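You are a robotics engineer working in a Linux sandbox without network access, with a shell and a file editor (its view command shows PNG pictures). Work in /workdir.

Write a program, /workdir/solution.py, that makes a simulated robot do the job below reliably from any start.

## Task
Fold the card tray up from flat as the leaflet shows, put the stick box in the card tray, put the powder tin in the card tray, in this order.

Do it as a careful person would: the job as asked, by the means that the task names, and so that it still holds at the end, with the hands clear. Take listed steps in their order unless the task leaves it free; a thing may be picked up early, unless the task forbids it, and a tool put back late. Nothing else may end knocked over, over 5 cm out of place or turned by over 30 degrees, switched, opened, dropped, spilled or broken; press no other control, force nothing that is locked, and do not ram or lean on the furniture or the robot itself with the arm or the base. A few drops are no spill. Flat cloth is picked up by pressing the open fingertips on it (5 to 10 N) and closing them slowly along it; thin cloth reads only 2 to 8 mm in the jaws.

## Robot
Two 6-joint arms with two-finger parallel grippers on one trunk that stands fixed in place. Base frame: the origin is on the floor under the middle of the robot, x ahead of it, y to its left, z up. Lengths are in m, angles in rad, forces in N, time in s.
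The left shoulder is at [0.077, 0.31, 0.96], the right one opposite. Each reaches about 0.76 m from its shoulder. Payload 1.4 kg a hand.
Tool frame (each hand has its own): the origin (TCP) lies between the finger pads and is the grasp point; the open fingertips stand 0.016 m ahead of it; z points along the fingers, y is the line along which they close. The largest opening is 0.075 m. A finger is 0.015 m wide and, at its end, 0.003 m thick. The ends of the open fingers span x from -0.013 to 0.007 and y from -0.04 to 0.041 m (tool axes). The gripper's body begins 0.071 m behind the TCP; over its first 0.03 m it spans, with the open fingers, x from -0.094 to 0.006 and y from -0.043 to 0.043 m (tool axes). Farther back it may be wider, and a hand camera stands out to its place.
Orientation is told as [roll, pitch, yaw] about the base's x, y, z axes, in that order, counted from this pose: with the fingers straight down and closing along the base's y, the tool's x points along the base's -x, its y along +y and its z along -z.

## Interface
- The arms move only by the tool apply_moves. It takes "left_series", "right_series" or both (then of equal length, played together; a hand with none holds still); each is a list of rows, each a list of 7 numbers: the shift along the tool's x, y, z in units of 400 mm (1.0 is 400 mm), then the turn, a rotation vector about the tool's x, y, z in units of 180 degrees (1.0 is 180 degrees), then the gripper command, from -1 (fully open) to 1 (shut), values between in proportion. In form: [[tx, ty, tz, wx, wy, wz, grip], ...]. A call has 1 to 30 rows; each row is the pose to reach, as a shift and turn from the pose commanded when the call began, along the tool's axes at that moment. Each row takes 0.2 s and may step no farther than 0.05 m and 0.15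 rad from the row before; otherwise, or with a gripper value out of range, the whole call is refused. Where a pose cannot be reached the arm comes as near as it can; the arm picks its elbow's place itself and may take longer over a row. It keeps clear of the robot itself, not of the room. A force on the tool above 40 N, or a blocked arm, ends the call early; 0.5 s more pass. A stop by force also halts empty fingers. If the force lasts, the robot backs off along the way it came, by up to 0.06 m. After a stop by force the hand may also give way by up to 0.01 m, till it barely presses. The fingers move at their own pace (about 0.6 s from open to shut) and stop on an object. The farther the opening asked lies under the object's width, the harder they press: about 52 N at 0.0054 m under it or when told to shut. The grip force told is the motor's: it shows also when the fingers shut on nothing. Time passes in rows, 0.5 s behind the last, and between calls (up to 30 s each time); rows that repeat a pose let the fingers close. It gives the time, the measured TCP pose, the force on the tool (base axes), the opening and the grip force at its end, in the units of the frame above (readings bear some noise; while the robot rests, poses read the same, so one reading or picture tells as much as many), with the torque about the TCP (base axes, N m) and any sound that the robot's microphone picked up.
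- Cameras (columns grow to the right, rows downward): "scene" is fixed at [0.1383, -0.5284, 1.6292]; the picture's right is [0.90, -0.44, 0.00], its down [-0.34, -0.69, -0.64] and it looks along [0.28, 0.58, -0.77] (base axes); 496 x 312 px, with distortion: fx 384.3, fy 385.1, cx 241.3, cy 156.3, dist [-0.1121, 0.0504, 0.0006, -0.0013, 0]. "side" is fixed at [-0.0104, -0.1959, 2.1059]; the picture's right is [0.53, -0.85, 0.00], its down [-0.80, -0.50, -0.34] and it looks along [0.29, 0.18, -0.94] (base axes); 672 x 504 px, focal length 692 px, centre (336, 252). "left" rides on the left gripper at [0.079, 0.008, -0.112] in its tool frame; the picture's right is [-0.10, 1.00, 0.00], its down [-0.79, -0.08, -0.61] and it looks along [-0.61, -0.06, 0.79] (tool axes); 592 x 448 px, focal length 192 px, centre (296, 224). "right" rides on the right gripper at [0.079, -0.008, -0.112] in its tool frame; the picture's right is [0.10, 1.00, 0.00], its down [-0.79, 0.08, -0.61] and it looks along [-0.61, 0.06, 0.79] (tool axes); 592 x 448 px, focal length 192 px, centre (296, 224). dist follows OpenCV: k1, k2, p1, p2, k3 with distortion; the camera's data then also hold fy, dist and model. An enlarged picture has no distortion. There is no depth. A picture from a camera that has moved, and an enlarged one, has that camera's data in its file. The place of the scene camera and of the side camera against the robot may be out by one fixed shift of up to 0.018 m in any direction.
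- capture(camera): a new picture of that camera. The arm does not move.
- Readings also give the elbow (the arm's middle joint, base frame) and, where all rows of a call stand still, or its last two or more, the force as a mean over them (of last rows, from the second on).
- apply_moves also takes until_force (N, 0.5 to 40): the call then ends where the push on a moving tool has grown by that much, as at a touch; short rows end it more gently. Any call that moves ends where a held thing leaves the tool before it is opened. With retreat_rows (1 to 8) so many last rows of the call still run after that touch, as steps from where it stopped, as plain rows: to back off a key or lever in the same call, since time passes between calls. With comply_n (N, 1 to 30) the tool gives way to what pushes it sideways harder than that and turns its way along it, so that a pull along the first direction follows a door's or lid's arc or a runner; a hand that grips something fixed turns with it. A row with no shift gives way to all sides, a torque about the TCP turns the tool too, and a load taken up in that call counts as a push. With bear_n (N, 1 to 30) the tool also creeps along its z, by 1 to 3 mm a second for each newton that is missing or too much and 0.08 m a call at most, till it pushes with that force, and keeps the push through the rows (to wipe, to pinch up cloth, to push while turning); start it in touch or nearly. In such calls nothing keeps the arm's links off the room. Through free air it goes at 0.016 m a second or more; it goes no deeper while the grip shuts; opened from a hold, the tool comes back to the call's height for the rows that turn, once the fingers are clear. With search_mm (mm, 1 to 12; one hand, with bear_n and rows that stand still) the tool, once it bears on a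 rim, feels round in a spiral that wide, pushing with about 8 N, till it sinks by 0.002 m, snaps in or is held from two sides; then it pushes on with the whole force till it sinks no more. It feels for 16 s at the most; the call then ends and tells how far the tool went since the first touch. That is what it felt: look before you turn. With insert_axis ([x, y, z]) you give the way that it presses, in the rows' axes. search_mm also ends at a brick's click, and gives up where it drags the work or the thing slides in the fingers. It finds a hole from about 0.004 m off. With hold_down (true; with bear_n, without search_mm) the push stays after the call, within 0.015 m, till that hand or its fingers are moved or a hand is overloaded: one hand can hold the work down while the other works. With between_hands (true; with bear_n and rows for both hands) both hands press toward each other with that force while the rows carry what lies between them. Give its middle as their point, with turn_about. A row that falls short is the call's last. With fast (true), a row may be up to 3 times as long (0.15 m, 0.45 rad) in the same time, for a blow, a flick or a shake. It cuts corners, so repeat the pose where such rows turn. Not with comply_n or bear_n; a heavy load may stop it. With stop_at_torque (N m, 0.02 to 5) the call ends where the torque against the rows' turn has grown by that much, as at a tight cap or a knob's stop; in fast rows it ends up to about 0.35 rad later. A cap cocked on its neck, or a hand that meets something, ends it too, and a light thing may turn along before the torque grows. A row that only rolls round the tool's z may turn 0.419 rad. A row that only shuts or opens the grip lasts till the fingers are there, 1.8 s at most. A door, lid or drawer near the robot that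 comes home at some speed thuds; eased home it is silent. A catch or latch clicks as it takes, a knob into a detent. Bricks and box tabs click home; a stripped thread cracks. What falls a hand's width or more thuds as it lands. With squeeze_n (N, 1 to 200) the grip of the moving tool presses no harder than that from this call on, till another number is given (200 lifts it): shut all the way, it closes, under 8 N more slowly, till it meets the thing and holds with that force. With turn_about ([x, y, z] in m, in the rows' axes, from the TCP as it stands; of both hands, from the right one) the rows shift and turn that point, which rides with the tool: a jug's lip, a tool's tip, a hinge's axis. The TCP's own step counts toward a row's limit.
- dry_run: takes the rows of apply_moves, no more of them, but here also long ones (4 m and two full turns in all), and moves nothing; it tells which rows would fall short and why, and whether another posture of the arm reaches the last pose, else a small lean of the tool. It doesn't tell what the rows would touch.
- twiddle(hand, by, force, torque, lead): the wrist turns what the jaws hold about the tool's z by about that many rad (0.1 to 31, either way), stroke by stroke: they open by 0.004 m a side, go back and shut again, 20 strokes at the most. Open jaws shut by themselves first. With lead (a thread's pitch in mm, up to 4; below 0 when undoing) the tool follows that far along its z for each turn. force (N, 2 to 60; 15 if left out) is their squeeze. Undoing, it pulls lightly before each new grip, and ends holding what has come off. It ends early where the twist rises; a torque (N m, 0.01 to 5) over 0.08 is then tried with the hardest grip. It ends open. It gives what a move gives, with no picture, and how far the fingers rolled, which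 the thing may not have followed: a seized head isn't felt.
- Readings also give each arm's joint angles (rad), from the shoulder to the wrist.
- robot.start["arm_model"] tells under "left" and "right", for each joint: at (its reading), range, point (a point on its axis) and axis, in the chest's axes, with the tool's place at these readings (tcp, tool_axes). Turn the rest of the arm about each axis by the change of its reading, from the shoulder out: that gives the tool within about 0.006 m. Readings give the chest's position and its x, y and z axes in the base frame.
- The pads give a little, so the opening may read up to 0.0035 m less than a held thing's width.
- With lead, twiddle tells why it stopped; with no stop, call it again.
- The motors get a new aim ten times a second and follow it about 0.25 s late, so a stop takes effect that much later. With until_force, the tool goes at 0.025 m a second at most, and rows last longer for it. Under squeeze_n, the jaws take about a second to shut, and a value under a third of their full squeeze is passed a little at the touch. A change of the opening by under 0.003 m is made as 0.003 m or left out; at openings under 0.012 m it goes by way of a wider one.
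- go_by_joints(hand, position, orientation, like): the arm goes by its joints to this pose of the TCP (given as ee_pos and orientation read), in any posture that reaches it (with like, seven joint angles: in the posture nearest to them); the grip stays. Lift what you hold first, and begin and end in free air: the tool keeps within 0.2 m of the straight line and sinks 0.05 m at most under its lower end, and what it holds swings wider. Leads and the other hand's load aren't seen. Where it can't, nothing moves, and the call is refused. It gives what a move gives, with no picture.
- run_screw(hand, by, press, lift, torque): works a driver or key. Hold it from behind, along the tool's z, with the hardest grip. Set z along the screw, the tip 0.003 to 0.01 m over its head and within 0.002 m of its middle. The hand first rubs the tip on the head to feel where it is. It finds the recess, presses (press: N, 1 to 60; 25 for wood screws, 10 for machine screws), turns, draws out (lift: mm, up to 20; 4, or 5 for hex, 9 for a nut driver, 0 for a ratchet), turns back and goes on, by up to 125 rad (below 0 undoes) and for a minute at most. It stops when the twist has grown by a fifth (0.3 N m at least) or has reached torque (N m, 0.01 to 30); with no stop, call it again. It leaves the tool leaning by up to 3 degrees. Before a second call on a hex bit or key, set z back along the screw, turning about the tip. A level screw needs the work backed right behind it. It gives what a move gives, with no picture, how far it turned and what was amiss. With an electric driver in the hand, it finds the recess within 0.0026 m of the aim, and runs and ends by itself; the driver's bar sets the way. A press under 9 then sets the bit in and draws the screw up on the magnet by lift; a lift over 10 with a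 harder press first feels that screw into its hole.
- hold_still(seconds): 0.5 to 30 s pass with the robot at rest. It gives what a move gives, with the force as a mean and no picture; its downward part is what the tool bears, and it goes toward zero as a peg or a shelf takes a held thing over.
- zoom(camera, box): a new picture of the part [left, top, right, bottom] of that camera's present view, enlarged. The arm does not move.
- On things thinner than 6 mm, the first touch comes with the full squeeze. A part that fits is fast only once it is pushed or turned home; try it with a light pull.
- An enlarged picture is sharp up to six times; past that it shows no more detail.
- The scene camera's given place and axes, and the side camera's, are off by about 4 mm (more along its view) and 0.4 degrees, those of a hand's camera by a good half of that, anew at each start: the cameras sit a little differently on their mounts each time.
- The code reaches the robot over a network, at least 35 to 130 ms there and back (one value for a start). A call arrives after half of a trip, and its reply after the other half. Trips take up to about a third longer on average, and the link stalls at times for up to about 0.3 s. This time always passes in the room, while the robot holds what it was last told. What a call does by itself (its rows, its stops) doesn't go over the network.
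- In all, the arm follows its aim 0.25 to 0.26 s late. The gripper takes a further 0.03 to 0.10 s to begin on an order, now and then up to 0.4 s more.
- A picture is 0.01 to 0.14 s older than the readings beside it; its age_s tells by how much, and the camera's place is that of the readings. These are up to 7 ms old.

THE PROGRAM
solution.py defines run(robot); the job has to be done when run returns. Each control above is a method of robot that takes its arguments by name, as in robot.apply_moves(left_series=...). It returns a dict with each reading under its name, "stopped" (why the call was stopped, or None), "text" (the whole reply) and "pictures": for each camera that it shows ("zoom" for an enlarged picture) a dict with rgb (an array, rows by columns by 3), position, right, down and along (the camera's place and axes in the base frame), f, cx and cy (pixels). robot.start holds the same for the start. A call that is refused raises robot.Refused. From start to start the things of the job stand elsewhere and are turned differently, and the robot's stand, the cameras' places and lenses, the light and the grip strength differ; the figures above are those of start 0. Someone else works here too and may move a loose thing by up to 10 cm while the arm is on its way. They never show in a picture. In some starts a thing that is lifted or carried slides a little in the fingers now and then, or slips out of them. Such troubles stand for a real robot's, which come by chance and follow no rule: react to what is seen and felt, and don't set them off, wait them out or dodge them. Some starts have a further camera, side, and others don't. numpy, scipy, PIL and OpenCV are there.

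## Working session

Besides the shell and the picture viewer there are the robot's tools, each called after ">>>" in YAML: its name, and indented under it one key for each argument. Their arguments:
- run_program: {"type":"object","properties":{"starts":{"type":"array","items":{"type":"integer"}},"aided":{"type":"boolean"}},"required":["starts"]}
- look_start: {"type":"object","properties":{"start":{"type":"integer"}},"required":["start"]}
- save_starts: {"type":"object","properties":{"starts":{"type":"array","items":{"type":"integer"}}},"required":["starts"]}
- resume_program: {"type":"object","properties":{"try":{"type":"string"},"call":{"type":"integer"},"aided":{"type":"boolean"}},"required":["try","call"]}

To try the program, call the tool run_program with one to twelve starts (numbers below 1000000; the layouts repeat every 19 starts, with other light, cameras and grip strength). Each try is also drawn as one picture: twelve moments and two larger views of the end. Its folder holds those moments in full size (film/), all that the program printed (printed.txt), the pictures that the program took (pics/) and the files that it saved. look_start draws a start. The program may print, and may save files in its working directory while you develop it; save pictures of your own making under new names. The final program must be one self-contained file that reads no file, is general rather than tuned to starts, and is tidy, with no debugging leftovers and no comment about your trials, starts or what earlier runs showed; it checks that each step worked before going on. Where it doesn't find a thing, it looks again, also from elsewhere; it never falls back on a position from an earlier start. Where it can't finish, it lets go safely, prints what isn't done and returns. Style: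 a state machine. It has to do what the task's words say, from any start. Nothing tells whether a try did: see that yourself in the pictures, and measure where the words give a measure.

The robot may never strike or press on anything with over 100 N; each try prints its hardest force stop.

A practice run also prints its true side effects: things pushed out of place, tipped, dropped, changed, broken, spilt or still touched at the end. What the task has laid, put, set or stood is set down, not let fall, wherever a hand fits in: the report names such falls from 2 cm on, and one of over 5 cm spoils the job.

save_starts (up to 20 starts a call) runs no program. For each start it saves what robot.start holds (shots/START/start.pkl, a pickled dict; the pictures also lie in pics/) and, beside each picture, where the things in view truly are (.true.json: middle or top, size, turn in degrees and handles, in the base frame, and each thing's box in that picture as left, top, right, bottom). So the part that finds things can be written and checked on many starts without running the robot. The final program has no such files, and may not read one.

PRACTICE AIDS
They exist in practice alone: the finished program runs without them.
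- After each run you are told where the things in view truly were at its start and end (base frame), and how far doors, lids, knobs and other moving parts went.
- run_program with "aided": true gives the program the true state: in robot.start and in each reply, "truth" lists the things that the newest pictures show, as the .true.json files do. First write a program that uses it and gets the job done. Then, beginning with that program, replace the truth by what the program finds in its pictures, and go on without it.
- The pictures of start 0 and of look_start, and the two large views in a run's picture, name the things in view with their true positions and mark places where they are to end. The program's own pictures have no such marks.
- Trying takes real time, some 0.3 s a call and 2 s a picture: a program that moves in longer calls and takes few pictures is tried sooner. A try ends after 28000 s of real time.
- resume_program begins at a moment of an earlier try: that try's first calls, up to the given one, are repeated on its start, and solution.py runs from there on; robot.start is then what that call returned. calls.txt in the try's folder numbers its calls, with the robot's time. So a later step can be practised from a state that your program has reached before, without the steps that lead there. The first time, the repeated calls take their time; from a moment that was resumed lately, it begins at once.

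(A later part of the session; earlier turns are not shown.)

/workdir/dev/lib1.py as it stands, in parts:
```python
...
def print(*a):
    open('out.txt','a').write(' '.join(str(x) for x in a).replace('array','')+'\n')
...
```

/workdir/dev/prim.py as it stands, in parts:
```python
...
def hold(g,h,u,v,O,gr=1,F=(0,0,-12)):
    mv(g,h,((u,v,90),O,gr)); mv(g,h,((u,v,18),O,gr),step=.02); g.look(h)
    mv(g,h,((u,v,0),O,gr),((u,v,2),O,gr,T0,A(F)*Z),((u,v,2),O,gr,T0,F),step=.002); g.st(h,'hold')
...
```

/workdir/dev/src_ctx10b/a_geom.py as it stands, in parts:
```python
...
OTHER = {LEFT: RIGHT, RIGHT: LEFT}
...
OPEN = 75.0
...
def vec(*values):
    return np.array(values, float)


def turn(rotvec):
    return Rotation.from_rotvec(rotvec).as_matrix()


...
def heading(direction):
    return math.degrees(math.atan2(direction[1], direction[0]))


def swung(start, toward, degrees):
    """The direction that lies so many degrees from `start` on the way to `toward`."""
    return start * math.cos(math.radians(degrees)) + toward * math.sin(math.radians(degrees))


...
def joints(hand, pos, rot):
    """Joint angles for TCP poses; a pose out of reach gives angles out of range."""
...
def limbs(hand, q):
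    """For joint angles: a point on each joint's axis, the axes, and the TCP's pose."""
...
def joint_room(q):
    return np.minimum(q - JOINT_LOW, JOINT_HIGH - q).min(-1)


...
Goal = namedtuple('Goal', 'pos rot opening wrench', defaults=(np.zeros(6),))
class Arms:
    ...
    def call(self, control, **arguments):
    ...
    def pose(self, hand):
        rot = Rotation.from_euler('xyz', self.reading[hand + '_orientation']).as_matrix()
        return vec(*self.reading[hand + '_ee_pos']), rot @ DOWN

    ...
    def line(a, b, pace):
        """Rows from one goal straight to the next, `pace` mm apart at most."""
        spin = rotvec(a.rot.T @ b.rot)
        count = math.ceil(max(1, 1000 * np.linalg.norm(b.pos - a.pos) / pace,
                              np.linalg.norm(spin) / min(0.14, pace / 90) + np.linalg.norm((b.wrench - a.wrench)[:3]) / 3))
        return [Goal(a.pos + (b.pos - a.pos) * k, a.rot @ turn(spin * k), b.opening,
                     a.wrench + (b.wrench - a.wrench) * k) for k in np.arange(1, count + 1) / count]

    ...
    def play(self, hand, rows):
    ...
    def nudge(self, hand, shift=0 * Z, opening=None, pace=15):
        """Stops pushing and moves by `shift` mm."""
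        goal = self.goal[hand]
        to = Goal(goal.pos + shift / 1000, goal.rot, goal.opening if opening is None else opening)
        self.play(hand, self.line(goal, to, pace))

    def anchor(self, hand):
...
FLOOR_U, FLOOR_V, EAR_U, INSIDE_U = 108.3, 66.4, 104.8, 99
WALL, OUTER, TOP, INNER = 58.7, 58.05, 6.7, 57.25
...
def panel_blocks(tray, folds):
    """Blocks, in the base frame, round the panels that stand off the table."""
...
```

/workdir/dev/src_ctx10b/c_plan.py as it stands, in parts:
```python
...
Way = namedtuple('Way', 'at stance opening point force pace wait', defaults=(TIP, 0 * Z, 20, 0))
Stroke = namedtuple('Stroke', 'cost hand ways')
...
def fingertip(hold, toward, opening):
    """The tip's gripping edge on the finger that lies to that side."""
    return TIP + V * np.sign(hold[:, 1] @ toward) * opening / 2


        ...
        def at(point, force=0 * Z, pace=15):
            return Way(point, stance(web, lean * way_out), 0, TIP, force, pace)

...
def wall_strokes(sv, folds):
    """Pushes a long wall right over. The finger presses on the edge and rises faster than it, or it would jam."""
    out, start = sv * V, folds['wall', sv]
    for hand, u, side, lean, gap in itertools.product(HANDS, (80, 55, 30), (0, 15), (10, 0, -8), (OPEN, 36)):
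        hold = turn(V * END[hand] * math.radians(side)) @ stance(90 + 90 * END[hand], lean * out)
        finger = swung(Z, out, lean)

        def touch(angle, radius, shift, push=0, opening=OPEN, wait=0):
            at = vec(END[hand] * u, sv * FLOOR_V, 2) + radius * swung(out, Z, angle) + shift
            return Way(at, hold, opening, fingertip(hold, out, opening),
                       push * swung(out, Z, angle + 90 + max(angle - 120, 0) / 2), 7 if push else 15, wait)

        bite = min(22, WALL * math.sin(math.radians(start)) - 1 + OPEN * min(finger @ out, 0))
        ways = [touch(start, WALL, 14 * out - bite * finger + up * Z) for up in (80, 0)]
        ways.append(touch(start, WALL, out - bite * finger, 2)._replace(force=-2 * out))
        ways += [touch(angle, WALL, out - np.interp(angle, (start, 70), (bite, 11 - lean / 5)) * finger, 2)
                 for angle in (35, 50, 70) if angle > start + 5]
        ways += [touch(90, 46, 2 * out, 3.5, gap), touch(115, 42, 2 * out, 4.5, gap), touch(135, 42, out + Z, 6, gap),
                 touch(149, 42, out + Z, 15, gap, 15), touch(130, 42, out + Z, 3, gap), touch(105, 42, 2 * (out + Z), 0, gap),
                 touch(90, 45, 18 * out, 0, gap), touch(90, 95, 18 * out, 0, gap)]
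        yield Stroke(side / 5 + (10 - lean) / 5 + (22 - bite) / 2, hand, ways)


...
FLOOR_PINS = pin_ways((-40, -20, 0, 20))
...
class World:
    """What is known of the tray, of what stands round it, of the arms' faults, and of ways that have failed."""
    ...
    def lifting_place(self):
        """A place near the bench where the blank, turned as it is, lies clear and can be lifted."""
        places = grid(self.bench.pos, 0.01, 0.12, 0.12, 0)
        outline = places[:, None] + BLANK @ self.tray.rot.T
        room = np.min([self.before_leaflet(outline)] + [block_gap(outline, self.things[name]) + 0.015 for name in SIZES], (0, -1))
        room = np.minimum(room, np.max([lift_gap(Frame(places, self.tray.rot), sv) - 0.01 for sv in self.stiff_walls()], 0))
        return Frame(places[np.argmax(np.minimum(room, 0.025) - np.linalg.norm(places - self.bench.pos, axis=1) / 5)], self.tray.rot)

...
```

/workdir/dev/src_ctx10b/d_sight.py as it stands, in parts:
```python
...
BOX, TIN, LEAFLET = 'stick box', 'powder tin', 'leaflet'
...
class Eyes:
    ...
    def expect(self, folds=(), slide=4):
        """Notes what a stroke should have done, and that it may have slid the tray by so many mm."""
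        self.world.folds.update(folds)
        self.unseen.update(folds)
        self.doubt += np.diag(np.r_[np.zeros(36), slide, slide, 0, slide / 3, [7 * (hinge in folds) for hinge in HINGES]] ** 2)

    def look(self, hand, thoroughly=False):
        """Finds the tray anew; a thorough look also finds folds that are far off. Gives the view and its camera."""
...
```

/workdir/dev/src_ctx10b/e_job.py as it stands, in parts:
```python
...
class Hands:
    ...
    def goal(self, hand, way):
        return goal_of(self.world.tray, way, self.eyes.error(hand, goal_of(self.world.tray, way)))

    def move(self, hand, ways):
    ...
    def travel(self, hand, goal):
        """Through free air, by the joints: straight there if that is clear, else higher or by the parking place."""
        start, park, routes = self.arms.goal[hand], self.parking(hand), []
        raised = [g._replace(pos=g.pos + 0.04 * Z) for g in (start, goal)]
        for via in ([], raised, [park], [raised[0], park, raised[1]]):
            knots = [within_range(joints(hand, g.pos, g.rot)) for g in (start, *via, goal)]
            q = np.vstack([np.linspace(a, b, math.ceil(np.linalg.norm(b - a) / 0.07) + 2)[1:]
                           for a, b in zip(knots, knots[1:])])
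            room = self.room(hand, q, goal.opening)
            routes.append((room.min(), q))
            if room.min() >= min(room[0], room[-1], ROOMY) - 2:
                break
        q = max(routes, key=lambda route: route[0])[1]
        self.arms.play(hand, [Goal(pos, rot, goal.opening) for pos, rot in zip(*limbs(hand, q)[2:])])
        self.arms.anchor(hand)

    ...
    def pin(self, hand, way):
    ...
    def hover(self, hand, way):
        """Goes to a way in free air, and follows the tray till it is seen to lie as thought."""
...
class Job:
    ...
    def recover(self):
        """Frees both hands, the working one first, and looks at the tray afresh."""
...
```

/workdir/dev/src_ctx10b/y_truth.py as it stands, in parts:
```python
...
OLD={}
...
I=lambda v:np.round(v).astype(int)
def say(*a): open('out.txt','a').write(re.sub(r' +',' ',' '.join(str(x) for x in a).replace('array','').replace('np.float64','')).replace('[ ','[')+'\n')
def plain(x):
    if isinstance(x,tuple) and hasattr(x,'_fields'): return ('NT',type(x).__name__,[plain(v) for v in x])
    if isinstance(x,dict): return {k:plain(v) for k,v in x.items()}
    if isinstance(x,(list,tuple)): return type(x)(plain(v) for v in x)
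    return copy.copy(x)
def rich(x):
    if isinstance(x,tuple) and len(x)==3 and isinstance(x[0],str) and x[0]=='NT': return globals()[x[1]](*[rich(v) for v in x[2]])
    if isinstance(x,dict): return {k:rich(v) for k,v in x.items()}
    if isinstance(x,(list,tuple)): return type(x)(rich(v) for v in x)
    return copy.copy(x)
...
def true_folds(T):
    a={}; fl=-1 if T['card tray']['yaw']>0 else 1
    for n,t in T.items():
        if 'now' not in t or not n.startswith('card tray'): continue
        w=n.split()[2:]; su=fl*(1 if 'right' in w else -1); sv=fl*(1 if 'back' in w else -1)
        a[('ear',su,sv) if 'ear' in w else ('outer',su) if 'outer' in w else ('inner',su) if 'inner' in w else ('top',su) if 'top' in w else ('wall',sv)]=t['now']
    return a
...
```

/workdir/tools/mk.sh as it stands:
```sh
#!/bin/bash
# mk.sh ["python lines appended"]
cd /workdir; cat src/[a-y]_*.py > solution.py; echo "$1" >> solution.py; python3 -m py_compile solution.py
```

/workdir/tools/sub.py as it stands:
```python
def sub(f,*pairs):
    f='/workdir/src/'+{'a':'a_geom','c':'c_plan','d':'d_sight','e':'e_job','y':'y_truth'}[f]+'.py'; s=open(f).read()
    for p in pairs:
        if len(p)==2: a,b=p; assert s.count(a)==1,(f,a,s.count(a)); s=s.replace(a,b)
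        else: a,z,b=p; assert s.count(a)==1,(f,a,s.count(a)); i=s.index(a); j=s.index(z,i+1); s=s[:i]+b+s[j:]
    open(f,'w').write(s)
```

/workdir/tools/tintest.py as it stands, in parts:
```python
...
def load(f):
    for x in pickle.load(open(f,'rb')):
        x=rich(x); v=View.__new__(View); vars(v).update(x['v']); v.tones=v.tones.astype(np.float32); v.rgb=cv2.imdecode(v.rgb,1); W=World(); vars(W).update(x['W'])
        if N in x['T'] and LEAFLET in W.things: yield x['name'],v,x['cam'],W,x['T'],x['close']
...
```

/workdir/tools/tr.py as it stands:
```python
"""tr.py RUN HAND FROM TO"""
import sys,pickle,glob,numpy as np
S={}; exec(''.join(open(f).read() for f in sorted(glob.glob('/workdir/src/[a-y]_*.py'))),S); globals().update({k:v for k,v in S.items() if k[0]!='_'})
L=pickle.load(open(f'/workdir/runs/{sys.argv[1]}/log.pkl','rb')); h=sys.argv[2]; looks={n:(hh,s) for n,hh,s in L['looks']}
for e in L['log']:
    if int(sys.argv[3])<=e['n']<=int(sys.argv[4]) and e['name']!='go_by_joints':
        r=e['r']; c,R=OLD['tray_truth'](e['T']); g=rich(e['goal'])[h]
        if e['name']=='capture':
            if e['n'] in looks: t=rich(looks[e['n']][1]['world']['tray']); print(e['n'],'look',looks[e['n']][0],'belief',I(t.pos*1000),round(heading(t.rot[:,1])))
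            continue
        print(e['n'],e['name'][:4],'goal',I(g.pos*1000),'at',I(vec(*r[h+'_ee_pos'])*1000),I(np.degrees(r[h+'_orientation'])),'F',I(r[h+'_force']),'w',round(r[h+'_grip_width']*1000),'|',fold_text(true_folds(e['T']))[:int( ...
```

View /tmp/m.png

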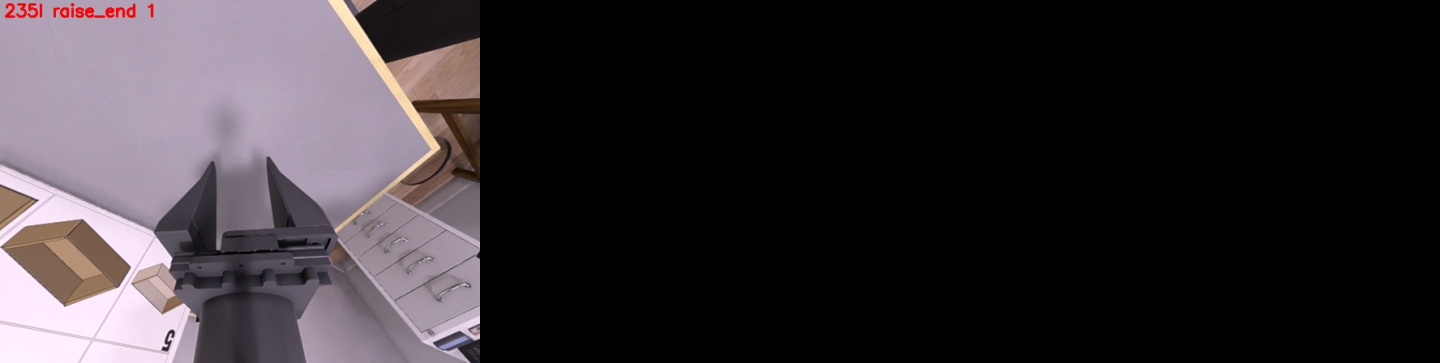

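```bash
cd /workdir && sed -n '/^def wall_strokes/,/^def ear_strokes/p' dev/src_ctx9a/c_plan.py | sed -n '3,20p'; for r in 072_start3 073_start2 073_start9; do echo == $r; head -8 runs/$r/out.txt | cut -c1-130; done; cat dev/x3.py | head -30
```

```text
    out, start = sv * V, folds['wall', sv]
    for hand, u, side, lean, gap in itertools.product(HANDS, (80, 55, 30), (0, 15), (10, 0, -10), (OPEN, 36)):
        hold = turn(V * END[hand] * math.radians(side)) @ stance(90 + 90 * END[hand], lean * out)

        def touch(angle, radius, shift, push=0, opening=OPEN, wait=0):
            at = vec(END[hand] * u, sv * FLOOR_V, 2) + radius * swung(out, Z, angle) + shift[0] * out + shift[1] * Z
            return Way(at, hold, opening, fingertip(hold, out, opening),
                       push * swung(out, Z, angle + 90 + max(angle - 120, 0) / 2), 7 if push else 15, wait)

        bite = min(22, WALL * math.sin(math.radians(start)) - 1)
        ways = [touch(start, WALL, (14, 65)), touch(start, WALL, (14, -bite)), touch(start, WALL, (1, -bite), 0.5)]
        ways += [touch(angle, WALL, (1, -min(bite, 16)), 2.5) for angle in (35, 50, 70) if angle > start + 5]
        ways += [touch(90, 42, (2, 0), 3.5, gap), touch(115, 42, (2, 0), 4.5, gap), touch(135, 42, (1, 1), 6, gap),
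                 touch(149, 42, (1, 1), 15, gap, 15), touch(130, 42, (1, 1), 3, gap), touch(105, 42, (2, 2), 0, gap),
                 touch(90, 45, (18, 0), 0, gap), touch(90, 95, (18, 0), 0, gap)]
        yield Stroke(side / 5 + (10 - lean) / 5, hand, ways)


== 072_start3
 82 l [-80 -123 3] [-1 1 0] F [-3 -3 0] w75 W 22 48 @[387 -4] 2
 83 l [-80 -115 20] [-1 4 0] F [2 1 -5] w75 W 34 48 @[387 -4] 2
 84 l [-80 -105 31] [-1 0 -2] F [1 -2 -5] w75 W 44 48 @[387 -4] 2
 85 l [-80 -87 41] [-5 -6 -4] F [-3 -6 -2] w75 W 53 48 @[390 -3] -0
 86 l [-80 -68 44] [-11 -9 -5] F [-7 -11 1] w75 W 55 48 @[398 -5] -5
 87 l [-80 -51 40] [-13 -13 -2] F [0 -4 2] w75 W 56 48 @[405 -7] -9
 88 l [-80 -38 33] [-20 -25 -8] F [-7 -11 3] w75 W 37 48 @[413 -11] -14
 90 l [-80 -31 25] [-24 -30 -22] F [0 -6 8] w75 W 12 48 @[419 -15] -17
== 073_start2
0 survey | W 0 0 @[306 -31] -2 
12 clear_away stick box | W 0 0 @[306 -31] -2 
31 slide_blank room 20 l [-100 63]0[0 0] | W 0 0 @[325 -6] -2 
31 slide_blank room 20 l [-100 63]0[0 0] | W 0 0 @[325 -6] -2 
 55 left hand out of reach, approached as far as the arm can row 14 (row 14: the arm would meet the other arm; short by 0.007 m an
42 crease_walls room 3 l [-50 135]0[0 6] pin [-20 -91]177[-23 -13] TROUBLE 55 the left arm stopped short: out of reach | W 0 0 @[3
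"solution.py", line 1462, in crease_walls
 hands.move(hand, [way._replace(at=way.at + table) for way in ways[4:]])
== 073_start9
0 survey | W 0 0 @[477 -64] 20 
16 crease_walls room 13 r [50 -135]180[0 -6] pin [-20 91]90[-27 0] | W 45 21 R e 0 -1 @[394 -5] 0 
45 W 44 26 @[390 -3] 5
END 386 sim 862 real 1040 cpu 95
def main(j):
    world,hands,arms=j.world,j.hands,j.arms
    while True:
        st=j.next_state()
        if st[0].__name__=='fold_wall': break
        st[0](*st[1:])
    rng=np.random.default_rng(int(1e4*world.tray.pos[0])); sv=min((1,-1),key=lambda s:world.folds['wall',s]); out=sv*V; rec=[]; t0=time.time()
    def setup():
        swept=[block for angle in (90,) for block in panel_blocks(world.tray, world.folds | {('wall', sv): angle}).values()]
        plan=world.plan(wall_strokes(sv,world.folds),FLOOR_PINS,swept); hands.pin(OTHER[plan.hand],plan.pin); hands.hover(plan.hand,plan.ways[0]); return plan
    plan=setup()
    for k in range(200):
        if time.time()-t0>1000 or len(rec)>=45: break
        hand=plan.hand; u=plan.ways[0].at[0]
        p=dict(lean=rng.choice([20,10,0,-10]),P0=rng.choice([0.5,2]),last=rng.choice([16,11,6]),up=rng.choice([0,2]),push=rng.choice([1.5,2.5]))
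        hold=stance(90+90*END[hand],p['lean']*out); pt=fingertip(hold,out,OPEN); hinge=vec(u,sv*FLOOR_V,2)
        def edge(angle,depth,clear=0,force=0*Z,pace=7): return Way(hinge+WALL*swung(out,Z,angle)-depth*(Z+math.tan(math.radians(p['lean']))*out)+(1+clear)*out,hold,OPEN,pt,force,pace)
        start=true_folds(SPY.T)['wall',sv]; world.folds['wall',sv]=start; bite=min(22,WALL*math.sin(math.radians(start))-1)
        w0=edge(start,bite,14,pace=15); ways=[w0._replace(at=w0.at+70*Z),w0,edge(start,bite,0,-p['P0']*out)]
        ways+=[edge(a,np.interp(a,(start,70),(bite,min(bite,p['last']))),0,p['push']*swung(out,Z,a+90)+p['up']*Z) for a in (35,50,70) if a>start+5]
        ways+=[edge(90,max(p['last'],10),1,-3.5*out)]
        g=goal_of(world.tray,stacked(ways)); q=joints(hand,g.pos,g.rot)
        o=arms.goal[OTHER[hand]]
        if world.postures(hand,stacked(ways),world.obstacles(HINGES))[0].min()<3 or arm_gap(arm_balls(hand,strained(hand,q,g.wrench),g.opening),arm_balls(OTHER[hand],joints(OTHER[hand],o.pos,o.rot),o.opening)).min()<.02: continue
        try:
            hands.move(hand,ways[:2]); j.eyes.expect(); j.eyes.look(hand); c0,R0=OLD['tray_truth'](SPY.T); tr=[]
            for part in ([[w] for w in ways[2:]] if len(rec)%4==0 else [ways[2:]]):
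                hands.move(hand,part); pos,R=arms.pose(hand); G=arms.goal[hand]
                tr.append((round(true_folds(SPY.T)['wall',sv]),*I((1000*(pos-G.pos)+(R-G.rot)@TIP)@world.tray.rot*(1,sv,1))[1:].tolist()))
            c1,R1=OLD['tray_truth'](SPY.T)
```

```bash
cd /workdir && tail -n +31 dev/x3.py; python3 - <<'E'
import pickle,glob
for f in glob.glob('/workdir/runs/073_start9/*.pkl'):
    if 'log' in f: continue
    R=pickle.load(open(f,'rb'))
    for r in R[:40:4]: print(str(r).replace('np.int64','').replace('np.float64','').replace(' ','').replace("'",''))
E
```

```text
            p.update(start=start,end=tr[-1][0],slide=1000*math.dist(c0,c1),tr=tr,sv=sv,hand=hand,x=c0[0]); rec.append(p); pickle.dump(rec,open('rec.pkl','wb'))
            flat=lambda v,z,f=0:Way(vec(u,sv*v,z),hold,OPEN,pt,-f*Z,10)
            hands.move(hand,[ways[-1]._replace(force=0*Z),flat(115,50),flat(115,80)])
            world.folds['wall',sv]=true_folds(SPY.T)['wall',sv]; j.eyes.expect(slide=4+p['slide']); j.eyes.look(hand)
            if world.off_bench()>45:
                j.move_tray(); plan=setup(); hand=plan.hand; u=plan.ways[0].at[0]; hold=plan.ways[0].stance; pt=fingertip(hold,out,OPEN)
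            if world.folds['wall',sv]>24:
                z=rng.choice([9,13]); hands.move(hand,[flat(85,70),flat(85,30),flat(100,18,1),flat(106,z,3),flat(106,60),flat(125,80)])
        except Trouble as t:
            say('trouble',t,p); j.recover(); plan=setup()
    say(len(rec),status())
{lean:(0),P0:(0.5),last:(6),up:(0),push:(1.5),start:21.0,end:82,slide:1.0000000000000009,tr:[(21,5,5),(31,0,-1),(46,1,-3),(59,8,-5),(82,5,3)],sv:1,hand:left,x:(0.396)}
{lean:(-10),P0:(0.5),last:(16),up:(0),push:(2.5),start:29.9,end:84,slide:0.0,tr:[(30,11,12),(30,7,8),(44,2,5),(63,4,3),(84,4,5)],sv:1,hand:left,x:(0.394)}
{lean:(-10),P0:(0.5),last:(16),up:(2),push:(2.5),start:29.0,end:76,slide:0.0,tr:[(29,12,13),(29,3,9),(41,2,10),(59,7,9),(76,10,11)],sv:1,hand:left,x:(0.392)}
{lean:(-10),P0:(2.0),last:(6),up:(0),push:(1.5),start:27.2,end:86,slide:0.0,tr:[(27,9,14),(27,4,5),(44,3,2),(67,3,0),(86,3,5)],sv:1,hand:left,x:(0.392)}
{lean:(0),P0:(2.0),last:(16),up:(0),push:(1.5),start:29.7,end:89,slide:0.0,tr:[(35,-6,0),(36,-4,0),(53,-5,-1),(70,-1,-4),(89,-2,-3)],sv:1,hand:left,x:(0.392)}
{lean:(0),P0:(2.0),last:(6),up:(0),push:(1.5),start:33.9,end:92,slide:0.0,tr:[(42,-9,-1),(55,-6,-2),(73,-4,-4),(92,-2,-1)],sv:1,hand:left,x:(0.391)}
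{lean:(-10),P0:(0.5),last:(16),up:(0),push:(1.5),start:35.7,end:90,slide:0.0,tr:[(36,7,7),(48,1,2),(69,1,1),(90,-1,1)],sv:1,hand:left,x:(0.391)}
{lean:(0),P0:(2.0),last:(11),up:(2),push:(2.5),start:33.6,end:90,slide:0.0,tr:[(43,-9,-1),(55,-5,7),(72,-3,3),(90,-2,2)],sv:1,hand:left,x:(0.391)}
{lean:(-10),P0:(2.0),last:(6),up:(2),push:(2.5),start:28.2,end:39,slide:0.0,tr:[(28,8,14),(28,1,9),(43,1,8),(41,0,6),(39,-23,-6)],sv:1,hand:left,x:(0.391)}
{lean:(-10),P0:(0.5),last:(6),up:(2),push:(2.5),start:26.8,end:29,slide:0.0,tr:[(27,11,15),(27,2,8),(29,-1,8),(29,-7,4),(29,-23,-7)],sv:1,hand:left,x:(0.391)}
```

```bash
cd /workdir && cat > dev/x4.py <<'E'
def main(j):
    world,hands,arms=j.world,j.hands,j.arms
    sv=-1; out=sv*V
    def setup():
        swept=[block for angle in (90,115,145) for block in panel_blocks(world.tray, world.folds | {('wall', sv): angle}).values()]
        plan=world.plan(wall_strokes(sv,world.folds),FLOOR_PINS,swept); hands.pin(OTHER[plan.hand],plan.pin); hands.hover(plan.hand,plan.ways[0]); return plan
    plan=setup()
    for H,last,top in [(0,9,50),(3,14,50),(4.5,14,50),(6,14,50),(0,9,50),(4.5,9,50),(4.5,18,50),(4.5,14,90),(4.5,14,90),(3,14,90),(4.5,9,90)]:
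        hand=plan.hand; u=plan.ways[0].at[0]; hold=plan.ways[0].stance; pt=fingertip(hold,out,OPEN); hinge=vec(u,sv*FLOOR_V,2); finger=-hold[:,2]*(0,1,1)
        def edge(angle,depth,clear=0,force=0*Z,pace=7): return Way(hinge+WALL*swung(out,Z,angle)-depth*finger+(1+clear)*out,hold,OPEN,pt,force,pace)
        start=true_folds(SPY.T)['wall',sv]; b=world.folds['wall',sv]; world.folds['wall',sv]=start; bite=min(22,WALL*math.sin(math.radians(start))-1)
        F=lambda a:-out*np.interp(a,(20,70),(H,3)) if H else 2*swung(out,Z,a+90)
        w0=edge(start,bite,14,pace=15); ways=[w0._replace(at=w0.at+70*Z),w0,edge(start,bite,0,F(start) if H else -2*out)]
        ways+=[edge(a,np.interp(a,(start,70),(bite,last)),0,F(a)) for a in (35,50,70,90) if start+5<a<=top]
        try:
            hands.move(hand,ways[:2]); j.eyes.expect(); j.eyes.look(hand); c0,R0=OLD['tray_truth'](SPY.T); tr=[]; n=SPY.n
            for w in ways[2:]:
                hands.move(hand,[w]); pos,R=arms.pose(hand); G=arms.goal[hand]; c1,R1=OLD['tray_truth'](SPY.T)
                tr.append('%d:%d,%d s%d'%(round(true_folds(SPY.T)['wall',sv]),*I((1000*(pos-G.pos)+(R-G.rot)@pt)@world.tray.rot*(1,sv,1))[1:].tolist(),1000*math.dist(c0+.08*R0[:,0],c1+.08*R1[:,0])))
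                if H in(0,4.5) and last<15: arms.call('capture',camera=hand)
            say(n,H,last,'start %.0f/%.0f'%(start,b),' | '.join(tr),'pinF',I(arms.reading[OTHER[hand]+'_force']))
            flat=lambda v,z,f=0:Way(vec(u,sv*v,z),hold,OPEN,pt,-f*Z,10)
            hands.move(hand,[ways[-1]._replace(force=0*Z),flat(130,45),flat(130,80)])
            world.folds['wall',sv]=true_folds(SPY.T)['wall',sv]; j.eyes.expect(slide=10); j.eyes.look(hand)
            if world.folds['wall',sv]>30: hands.move(hand,[flat(85,70),flat(85,30),flat(100,18,1),flat(106,4,5)._replace(wait=10),flat(106,60),flat(125,80)])
        except Trouble as t:
            say('trouble',t); j.recover(); plan=setup()
E
tools/mk.sh "STATE=('074_start1',63)
$(cat dev/x4.py)"
```

```text
(no output)
```

>>> resume_program:
  try: "074_start1"
  call: 63
  aided: true

```text
start 1: the program ran to its end; ended at 355 s after 129 calls; force stops 0; side effects: card tray is still touched; picture: runs/075_start1/film.png
truly, at the start (base frame, m): card tray middle [0.328, 0.004, 0.75], turned -53.0 degrees; stick box middle [0.454, 0.35, 0.76], turned -176.0 degrees; card tray inside top [0.331, 0.007, 0.752], turned -53.0 degrees; powder tin middle [0.493, -0.265, 0.771], turned -172.0 degrees; card tray right front ear middle [0.332, -0.16, 0.75], turned to 0.0 degrees (shut 90.0, open 0.0); card tray front wall middle [0.251, -0.053, 0.75], turned to 0.0 degrees (shut 90.0, open 0.0); card tray right outer wall middle [0.41, -0.106, 0.75], turned to 0.0 degrees (shut 90.0, open 0.0); card tray right wall top middle [0.429, -0.132, 0.75], turned to 0.0 degrees (shut 90.0, open 0.0); card tray right inner wall middle [0.448, -0.158, 0.75], turned to 0.0 degrees (shut 90.0, open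 0.0); card tray right back ear middle [0.484, -0.048, 0.75], turned to 0.0 degrees (shut 90.0, open 0.0); card tray back wall middle [0.405, 0.061, 0.75], turned to 0.0 degrees (shut 90.0, open 0.0); card tray left front ear middle [0.172, 0.056, 0.75], turned to 0.0 degrees (shut 90.0, open 0.0); card tray left outer wall middle [0.246, 0.115, 0.75], turned to 0.0 degrees (shut 90.0, open 0.0); card tray left wall top middle [0.227, 0.141, 0.75], turned to 0.0 degrees (shut 90.0, open 0.0); leaflet middle [0.624, -0.028, 0.881], turned -88.0 degrees; card tray left back ear middle [0.323, 0.169, 0.75], turned to 0.0 degrees (shut 90.0, open 0.0)
truly, at the end (base frame, m): card tray middle [0.366, -0.009, 0.75], turned -74.0 degrees; stick box middle [0.454, 0.35, 0.76], turned -176.0 degrees; card tray inside top [0.37, -0.007, 0.752], turned -74.0 degrees; powder tin middle [0.493, -0.265, 0.771], turned -172.0 degrees; card tray back wall middle [0.448, 0.015, 0.772], turned to 47.7 degrees (shut 90.0, open 0.0); card tray left outer wall middle [0.327, 0.124, 0.75], turned to 0.2 degrees (shut 90.0, open 0.0); card tray right front ear middle [0.313, -0.164, 0.756], turned to 0.0 degrees (shut 90.0, open 0.0); card tray front wall middle [0.274, -0.035, 0.756], turned to 12.1 degrees (shut 90.0, open 0.0); card tray left back ear middle [0.41, 0.145, 0.771], turned to 0.0 degrees (shut 90.0, open 0.0); card tray left wall top middle [0.318, 0.155, 0.751], turned to -0.2 degrees (shut 90.0, open 0.0); card tray right outer wall middle [0.404, -0.141, 0.75], turned to 0.0 degrees (shut 90.0, open 0.0); card tray left front ear middle [0.238, 0.095, 0.756], turned to 0.2 degrees (shut 90.0, open 0.0); card tray right wall top middle [0.413, -0.172, 0.75], turned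 to 0.0 degrees (shut 90.0, open 0.0); card tray left inner wall middle [0.31, 0.185, 0.75], turned to -0.3 degrees (shut 90.0, open 0.0); card tray right inner wall middle [0.422, -0.202, 0.75], turned to -0.0 degrees (shut 90.0, open 0.0); card tray right back ear middle [0.485, -0.114, 0.771], turned to 0.0 degrees (shut 90.0, open 0.0)
truly, parts that move: card tray right front ear turns from 90 (shut) to 0 (open) degrees: 0 at the start, -0.5 to 0.1 on the way, 0 at the end; card tray front wall turns from 90 (shut) to 0 (open) degrees: 0 at the start, 0 to 80.2 on the way, 12.1 at the end; card tray right outer wall turns from 90 (shut) to 0 (open) degrees: 0 at the start, 0 to 3.3 on the way, 0 at the end; card tray right wall top turns from 90 (shut) to 0 (open) degrees: 0 at the start, 0 to 0 on the way, 0 at the end; card tray right inner wall turns from 90 (shut) to 0 (open) degrees: 0 at the start, 0 to 0 on the way, -0 at the end; card tray right back ear turns from 90 (shut) to 0 (open) degrees: 0 at the start, 0 to 0 on the way, 0 at the end; card tray back wall turns from 90 (shut) to 0 (open) degrees: 0 at the start, 0 to 84.2 on the way, 47.7 at the end; card tray left front ear turns from 90 (shut) to 0 (open) degrees: 0 at the start, 0 to 0.2 on the way, 0.2 at the end
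```

```bash
cd /workdir && cat runs/075*/out.txt | cut -c1-170
```

```text
73 0 9 start 26/24 26:-2,0 s0 | 32:0,0 s0 | 48:1,-2 s0 pinF [3 -2 16]
83 3 14 start 26/26 27:-2,-1 s2 | 38:-3,-1 s2 | 51:-2,-4 s2 pinF [3 -2 17]
90 4.5 14 start 26/26 28:-3,0 s2 | 37:-3,-1 s2 | 51:-3,-4 s2 pinF [2 -2 17]
100 6 14 start 27/26 32:-7,1 s5 | 41:-9,0 s5 | 54:-8,-4 s5 pinF [2 0 18]
107 0 9 start 27/26 27:-1,1 s0 | 35:-1,1 s0 | 48:1,-3 s0 pinF [1 -1 16]
117 4.5 9 start 27/26 29:-3,-2 s2 | 40:-6,-1 s2 | 54:-5,-3 s2 pinF [2 0 17]
127 4.5 18 start 27/26 29:-2,0 s0 | 38:-4,0 s0 | 52:-3,-2 s1 pinF [2 0 17]
134 4.5 14 start 28/26 30:-2,0 s0 | 38:-3,0 s0 | 52:-3,-4 s0 | 61:2,-6 s7 | 71:10,-3 s10 pinF [3 -1 15]
151 4.5 14 start 11/34 10:-2,0 s2 | 31:0,-2 s2 | 44:3,-2 s2 | 53:12,-4 s4 | 59:16,-1 s15 pinF [2 1 17]
165 3 14 start 23/22 24:-2,0 s1 | 36:-2,-1 s1 | 51:-2,-3 s1 | 64:4,-6 s1 | 80:9,-3 s3 pinF [2 1 17]
177 4.5 9 start 12/38 12:-3,0 s2 | 37:-5,1 s4 | 52:-4,0 s4 | 63:3,-4 s4 | 78:9,-2 s4 pinF [2 1 17]
END 192 sim 355 real 274 cpu 22
```

```bash
cd /workdir && python3 - <<'E'
exec(open('/workdir/tools/sub.py').read())
sub('c',('''    """Pushes a long wall right over. The finger presses on the edge and rises faster than it, or it would jam."""
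''','''    """Pushes a long wall right over; one that still lies low is only stood up, till its crease has eased.

    The edge sticks to the finger, which has to rise faster than it or the wall would jam.
    """
'''),
("        bite = min(22, WALL * math.sin","        yield Stroke(side / 5 + (10 - lean) / 5",'''        bite = min(24, WALL * math.sin(math.radians(start - 2)) + OPEN * min(finger @ out, 0))
        ways = [touch(start, WALL, 16 * out - bite * finger + up * Z) for up in (80, 0)]
        for angle in [start, *range(round(start) + 12, 85, 12), 90]:
            depth = min(bite, np.interp(angle, (max(start, 45), 90), (bite, 10)))
            ways.append(touch(angle, WALL, out - depth * finger)._replace(force=-3 * out, pace=5))
        if start < 34:
            ways.append(ways[-1]._replace(wait=10))
        else:
            ways += [touch(102, 49, 2 * out, 3.5, gap), touch(118, 44, 2 * out, 4.5, gap), touch(135, 42, out + Z, 6, gap),
                     touch(149, 42, out + Z, 15, gap, 15), touch(130, 42, out + Z, 3, gap), touch(105, 42, 2 * (out + Z), 0, gap)]
        ways += [touch(90, radius, 22 * out, 0, gap) for radius in (45, 95)]
'''),
("(22 - bite) / 2, hand","(24 - bite) / 2, hand"))
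sub('a',('''        """Stops pushing and moves by `shift` mm."""
        goal = self.goal[hand]
        to = Goal(goal.pos + shift / 1000, goal.rot, goal.opening if opening is None else opening)
        self.play(hand, self.line(goal, to, pace))
''','''        """Stops pushing and moves by `shift` mm, leaning the hand if it would not reach otherwise."""
        goal = self.goal[hand]
        leans = vec(*(lean * swung(U, V, way) for lean in range(0, 40, 3) for way in range(0, 360, 30)))
        pos, rots = goal.pos + shift / 1000, turn(np.radians(leans)) @ goal.rot
        rot = rots[np.minimum(joint_room(joints(hand, pos, rots)), 0).argmax()]
        self.play(hand, self.line(goal, Goal(pos, rot, goal.opening if opening is None else opening), pace))
'''))
sub('e',('''        self.arms.play(hand, [Goal(pos, rot, goal.opening) for pos, rot in zip(*limbs(hand, q)[2:])])
''','''        among_walls = min(self.world.tray.pos[2] + 0.085, goal.pos[2] - 0.005)
        self.arms.play(hand, [Goal(pos, rot, (start if pos[2] < among_walls else goal).opening) for pos, rot in zip(*limbs(hand, q)[2:])])
'''),
('''        """Through free air, by the joints: straight there if that is clear, else higher or by the parking place."""
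''','''        """Through free air, by the joints: straight there if that is clear, else higher or by the parking place.

        The fingers keep their opening as long as a wall could be between them.
        """
'''))
E
python3 tools/fake2.py "range(19)" | cut -c1-200; sed -n '/29/p' runs/074_start2/calls.txt | head -1; python3 tools/tr.py 074_start2 right 20 29; cut -c1-150 runs/074_start10/out.txt | head -9
```

```text
0 [380   0] 0: clearbox 20other, raise+ 9arms, roll+ 6inner, raise- 8arms, roll- 6inner, 
1 [365   0] 0: raise+ 9arms, roll+ 6inner, raise- 8arms, roll- 6inner, 
2 [350   0] 0: clearbox 20other, raise+ 9arms, roll+ 6inner, raise- 9arms, roll- 6inner, 
3 [395  15] -6: roll+ 3arms, raise- 8arms, roll- 6inner, 
4 [380   0] 0: raise+ 9arms, roll+ 6inner, raise- 8arms, roll- 6inner, 
5 [380 -15] 0: raise+ 9arms, roll+ 6inner, raise- 8arms, roll- 6inner, 
6 [410  15] 0: raise+ 8arms, roll+ 6inner, raise- 8arms, roll- 6inner, packtin 5top, 
7 [380  15] 6: raise+ 9arms, roll+ 6inner, raise- 8arms, roll- 6inner, 
8 [395   0] 0: cleartin 20other, raise+ 8arms, roll+ 6inner, raise- 8arms, roll- 6inner, 
9 [380   0] 0: raise+ 9arms, roll+ 6inner, raise- 8arms, roll- 6inner, packbox 3other, 
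10 [335  30] 12: cleartin 20other, ear+- 2Ptrunk, raise+ 7arms, roll+ 6inner, ear-- -8trunk, raise- 8arms, roll- 6inner, 
11 [425  90] -6: clearbox 20other, roll+ 6inner, raise- 9arms, roll- 6inner, 
12 [365  15] 6: cleartin 20other, raise+ 9arms, roll+ 6inner, raise- 8arms, roll- 6inner, 
13 [395 -15] -6: clearbox 20other, roll+ 2arms, raise- 8arms, roll- 6inner, 
14 [395   0] 0: raise+ 8arms, roll+ 6inner, raise- 8arms, roll- 6inner, 
15 [395   0] 0: raise+ 8arms, roll+ 6inner, raise- 8arms, roll- 6inner, 
16 [365   0] 0: raise+ 9arms, roll+ 6inner, raise- 8arms, roll- 6inner, 
17 [380   0] 6: clearbox 20other, raise+ 9arms, roll+ 6inner, raise- 8arms, roll- 6inner, 
18 [380   0] 0: raise+ 9arms, roll+ 6inner, raise- 8arms, roll- 6inner, 
29 90.2 s hold_still
20 look right belief [298 -31 737] -2
21 appl goal [ 398 -111  755] at [ 395 -111  757] [ 6 -1 86] F [-2 -1  7] w 75 | W 0 0 [306 -32 738] -2 t 0
22 appl goal [ 375 -110  814] at [ 382 -110  757] [ 6 -1 86] F [11  2  7] w 75 | W 0 0 [305 -33 738] -3 t 0
23 appl goal [ 375 -110  814] at [ 376 -110  811] [ 6 -1 86] F [ 8 -2 -3] w 75 | W 14 5 L [303 -33 755] -3 t 14
24 hold goal [ 375 -110  814] at [ 376 -111  812] [ 6 -1 86] F [ 9 -1 -2] w 75 | W 14 5 L [303 -33 755] -3 t 14
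25 appl goal [ 361 -109  848] at [ 312 -118  842] [17  3 86] F [ 7  4 -1] w 75 | W 1 0 [306 -33 739] -3 t 1
26 hold goal [ 361 -109  848] at [ 312 -118  842] [17  3 86] F [3 2 0] w 75 | W 1 0 [306 -33 739] -3 t 1
27 appl goal [ 315 -107  878] at [ 376 -112  809] [ 6 -1 86] F [ 9 -2 -2] w 75 | W 15 4 L [303 -33 756] -3 t 15
28 appl goal [ 315 -107  878] at [ 307 -106  876] [ 8 -1 86] F [ 4  3 -1] w 0 | W 2 14 [306 -33 739] -3 t 2
29 hold goal [ 315 -107  878] at [ 307 -106  876] [ 8 -1 86] F [ 4  2 -1] w 0 | W 2 14 [306 -33 739] -3 t 2
0 survey | W 0 0 @[303 166] 31 
8 clear_away powder tin | W 0 0 @[303 166] 31 
26 crease_walls room 20 l [-50 135]11[-23 6] pin [0 -91]143[37 0] | W 23 50 @[314 42] 14 
 97 r ERR w+=45/32
81 fold_wall -1 room 13 r [80 -136]180[15 8] pin [-50 0]119[-12 7] | W 23 32 @[314 42] 15 ERR w+=45/32
99 fold_wall -1 room 11 r [80 -136]180[15 8] pin [-50 0]119[-12 7] | W 22 14 @[314 42] 15 
113 fold_wall -1 room 11 r [80 -136]180[15 8] pin [-50 0]119[-12 7] | W 22 13 @[315 43] 16 
127 fold_wall -1 room 12 r [80 -136]180[15 8] pin [-50 0]119[-12 7] | W 22 13 @[316 43] 16 
 153 l ERR w-=3/17 tray[-2 -17 -20]
```

```bash
cd /workdir && python3 tools/tr.py 074_start1 left 33 62 | awk '!s[$4 $5 $6 $7 $8 $9 $(NF-4) $(NF-5) $(NF-6)]++' | cut -c1-140; python3 - <<'E'
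exec(open('/workdir/tools/vis.py').read())
for s in (1,2,3,6,7,10,11,17):
    L=pickle.load(open(f'/workdir/runs/074_start{s}/log.pkl','rb')); n=sorted(L['marks'])[1]; W=World(); vars(W).update(rich(L['marks'][n])['world']); T=L['log'][-1]['T']; l=W.things[LEAFLET]
    print(s,I(W.bench.pos*1000),round(heading(W.bench.rot[:,1])),'leaflet',I(l.pos*1000),round(heading(l.rot[:,0])),T['leaflet']['centre'],T['leaflet']['yaw'],'lift',I(W.lifting_place().pos*1000))
E
```

```text
34 appl goal [351  96 789] at [348  92 790] [-10 -11 -55] F [ 0 -1  3] w 2 | W 27 81  [317  -3 750] 35 t 1
37 look right belief [335   5 744] 36
40 appl goal [445  50 789] at [446  42 793] [ -8 -12 -90] F [-1  1  1] w 2 | W 26 83 [372 -20 752] 1 t 2
41 appl goal [445  50 789] at [445  42 793] [ -8 -12 -90] F [-2  3  1] w 2 | W 26 83 [372 -20 751] 1 t 2
43 look right belief [365 -15 744] 0
46 appl goal [433  55 789] at [433  48 790] [ -8 -12 -91] F [ 6 -3  0] w 2 | W 26 84 [358 -13 750] 0 t 0
47 appl goal [433  55 789] at [433  48 790] [ -8 -12 -91] F [ 6 -3  1] w 2 | W 26 84 [357 -13 750] 0 t 0
50 appl goal [433  55 789] at [432  48 790] [ -8 -12 -91] F [ 6 -4  0] w 2 | W 26 84 [357 -13 750] 0 t 0
53 appl goal [451  55 789] at [450  54 788] [ -8 -11 -91] F [-6  2  0] w 75 | W 26 48 [340 -13 749] 1 t 0
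55 appl goal [451  55 850] at [449  55 846] [ -9 -11 -91] F [-1  0 -2] w 75 | W 26 48 [340 -13 749] 1 t 0
56 appl goal [280 340 940] at [304 330 943] [-1  0 19] F [4 1 1] w 0 | W 26 48 [340 -13 749] 1 t 0
57 appl goal [280 340 940] at [282 340 941] [ 0  0 30] F [5 1 2] w 0 | W 26 48 [340 -13 749] 1 t 0
59 appl goal [299  51 902] at [298  53 898] [  2 -15  -3] F [-3  4  0] w 0 | W 26 48 [340 -13 749] 1 t 0
61 look left belief [367 -14 744] 0
62 appl goal [280 340 940] at [281 341 941] [ 0  0 30] F [3 0 1] w 0 | W 26 48 [340 -13 749] 1 t 0
1 [365 -15 744] 0 leaflet [624 -26 878] -87 [0.626, -0.028, 0.881] -87.0 lift [335 -15 744]
2 [320 -45 736] 0 leaflet [602 -83 871] -99 [0.614, -0.071, 0.87] -98.0 lift [320 -45 736]
3 [395  30 737] 0 leaflet [721 132 872] -87 [0.727, 0.129, 0.871] -91.0 lift [395  30 737]
6 [410   0 734] 0 leaflet [763  86 868] -81 [0.771, 0.093, 0.866] -81.0 lift [410   0 734]
7 [395  15 740] 0 leaflet [746 294 874] -75 [0.745, 0.262, 0.875] -81.0 lift [395  25 740]
10 [320  45 739] 12 leaflet [563 142 873] -75 [0.57, 0.146, 0.873] -76.0 lift [320  35 739]
11 [440  75 734] -12 leaflet [851 168 869] -54 [0.847, 0.164, 0.869] -56.0 lift [430  65 734]
17 [380 -15 736] 6 leaflet [637  21 871] -81 [0.644, 0.031, 0.869] -83.0 lift [340 -45 736]
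```

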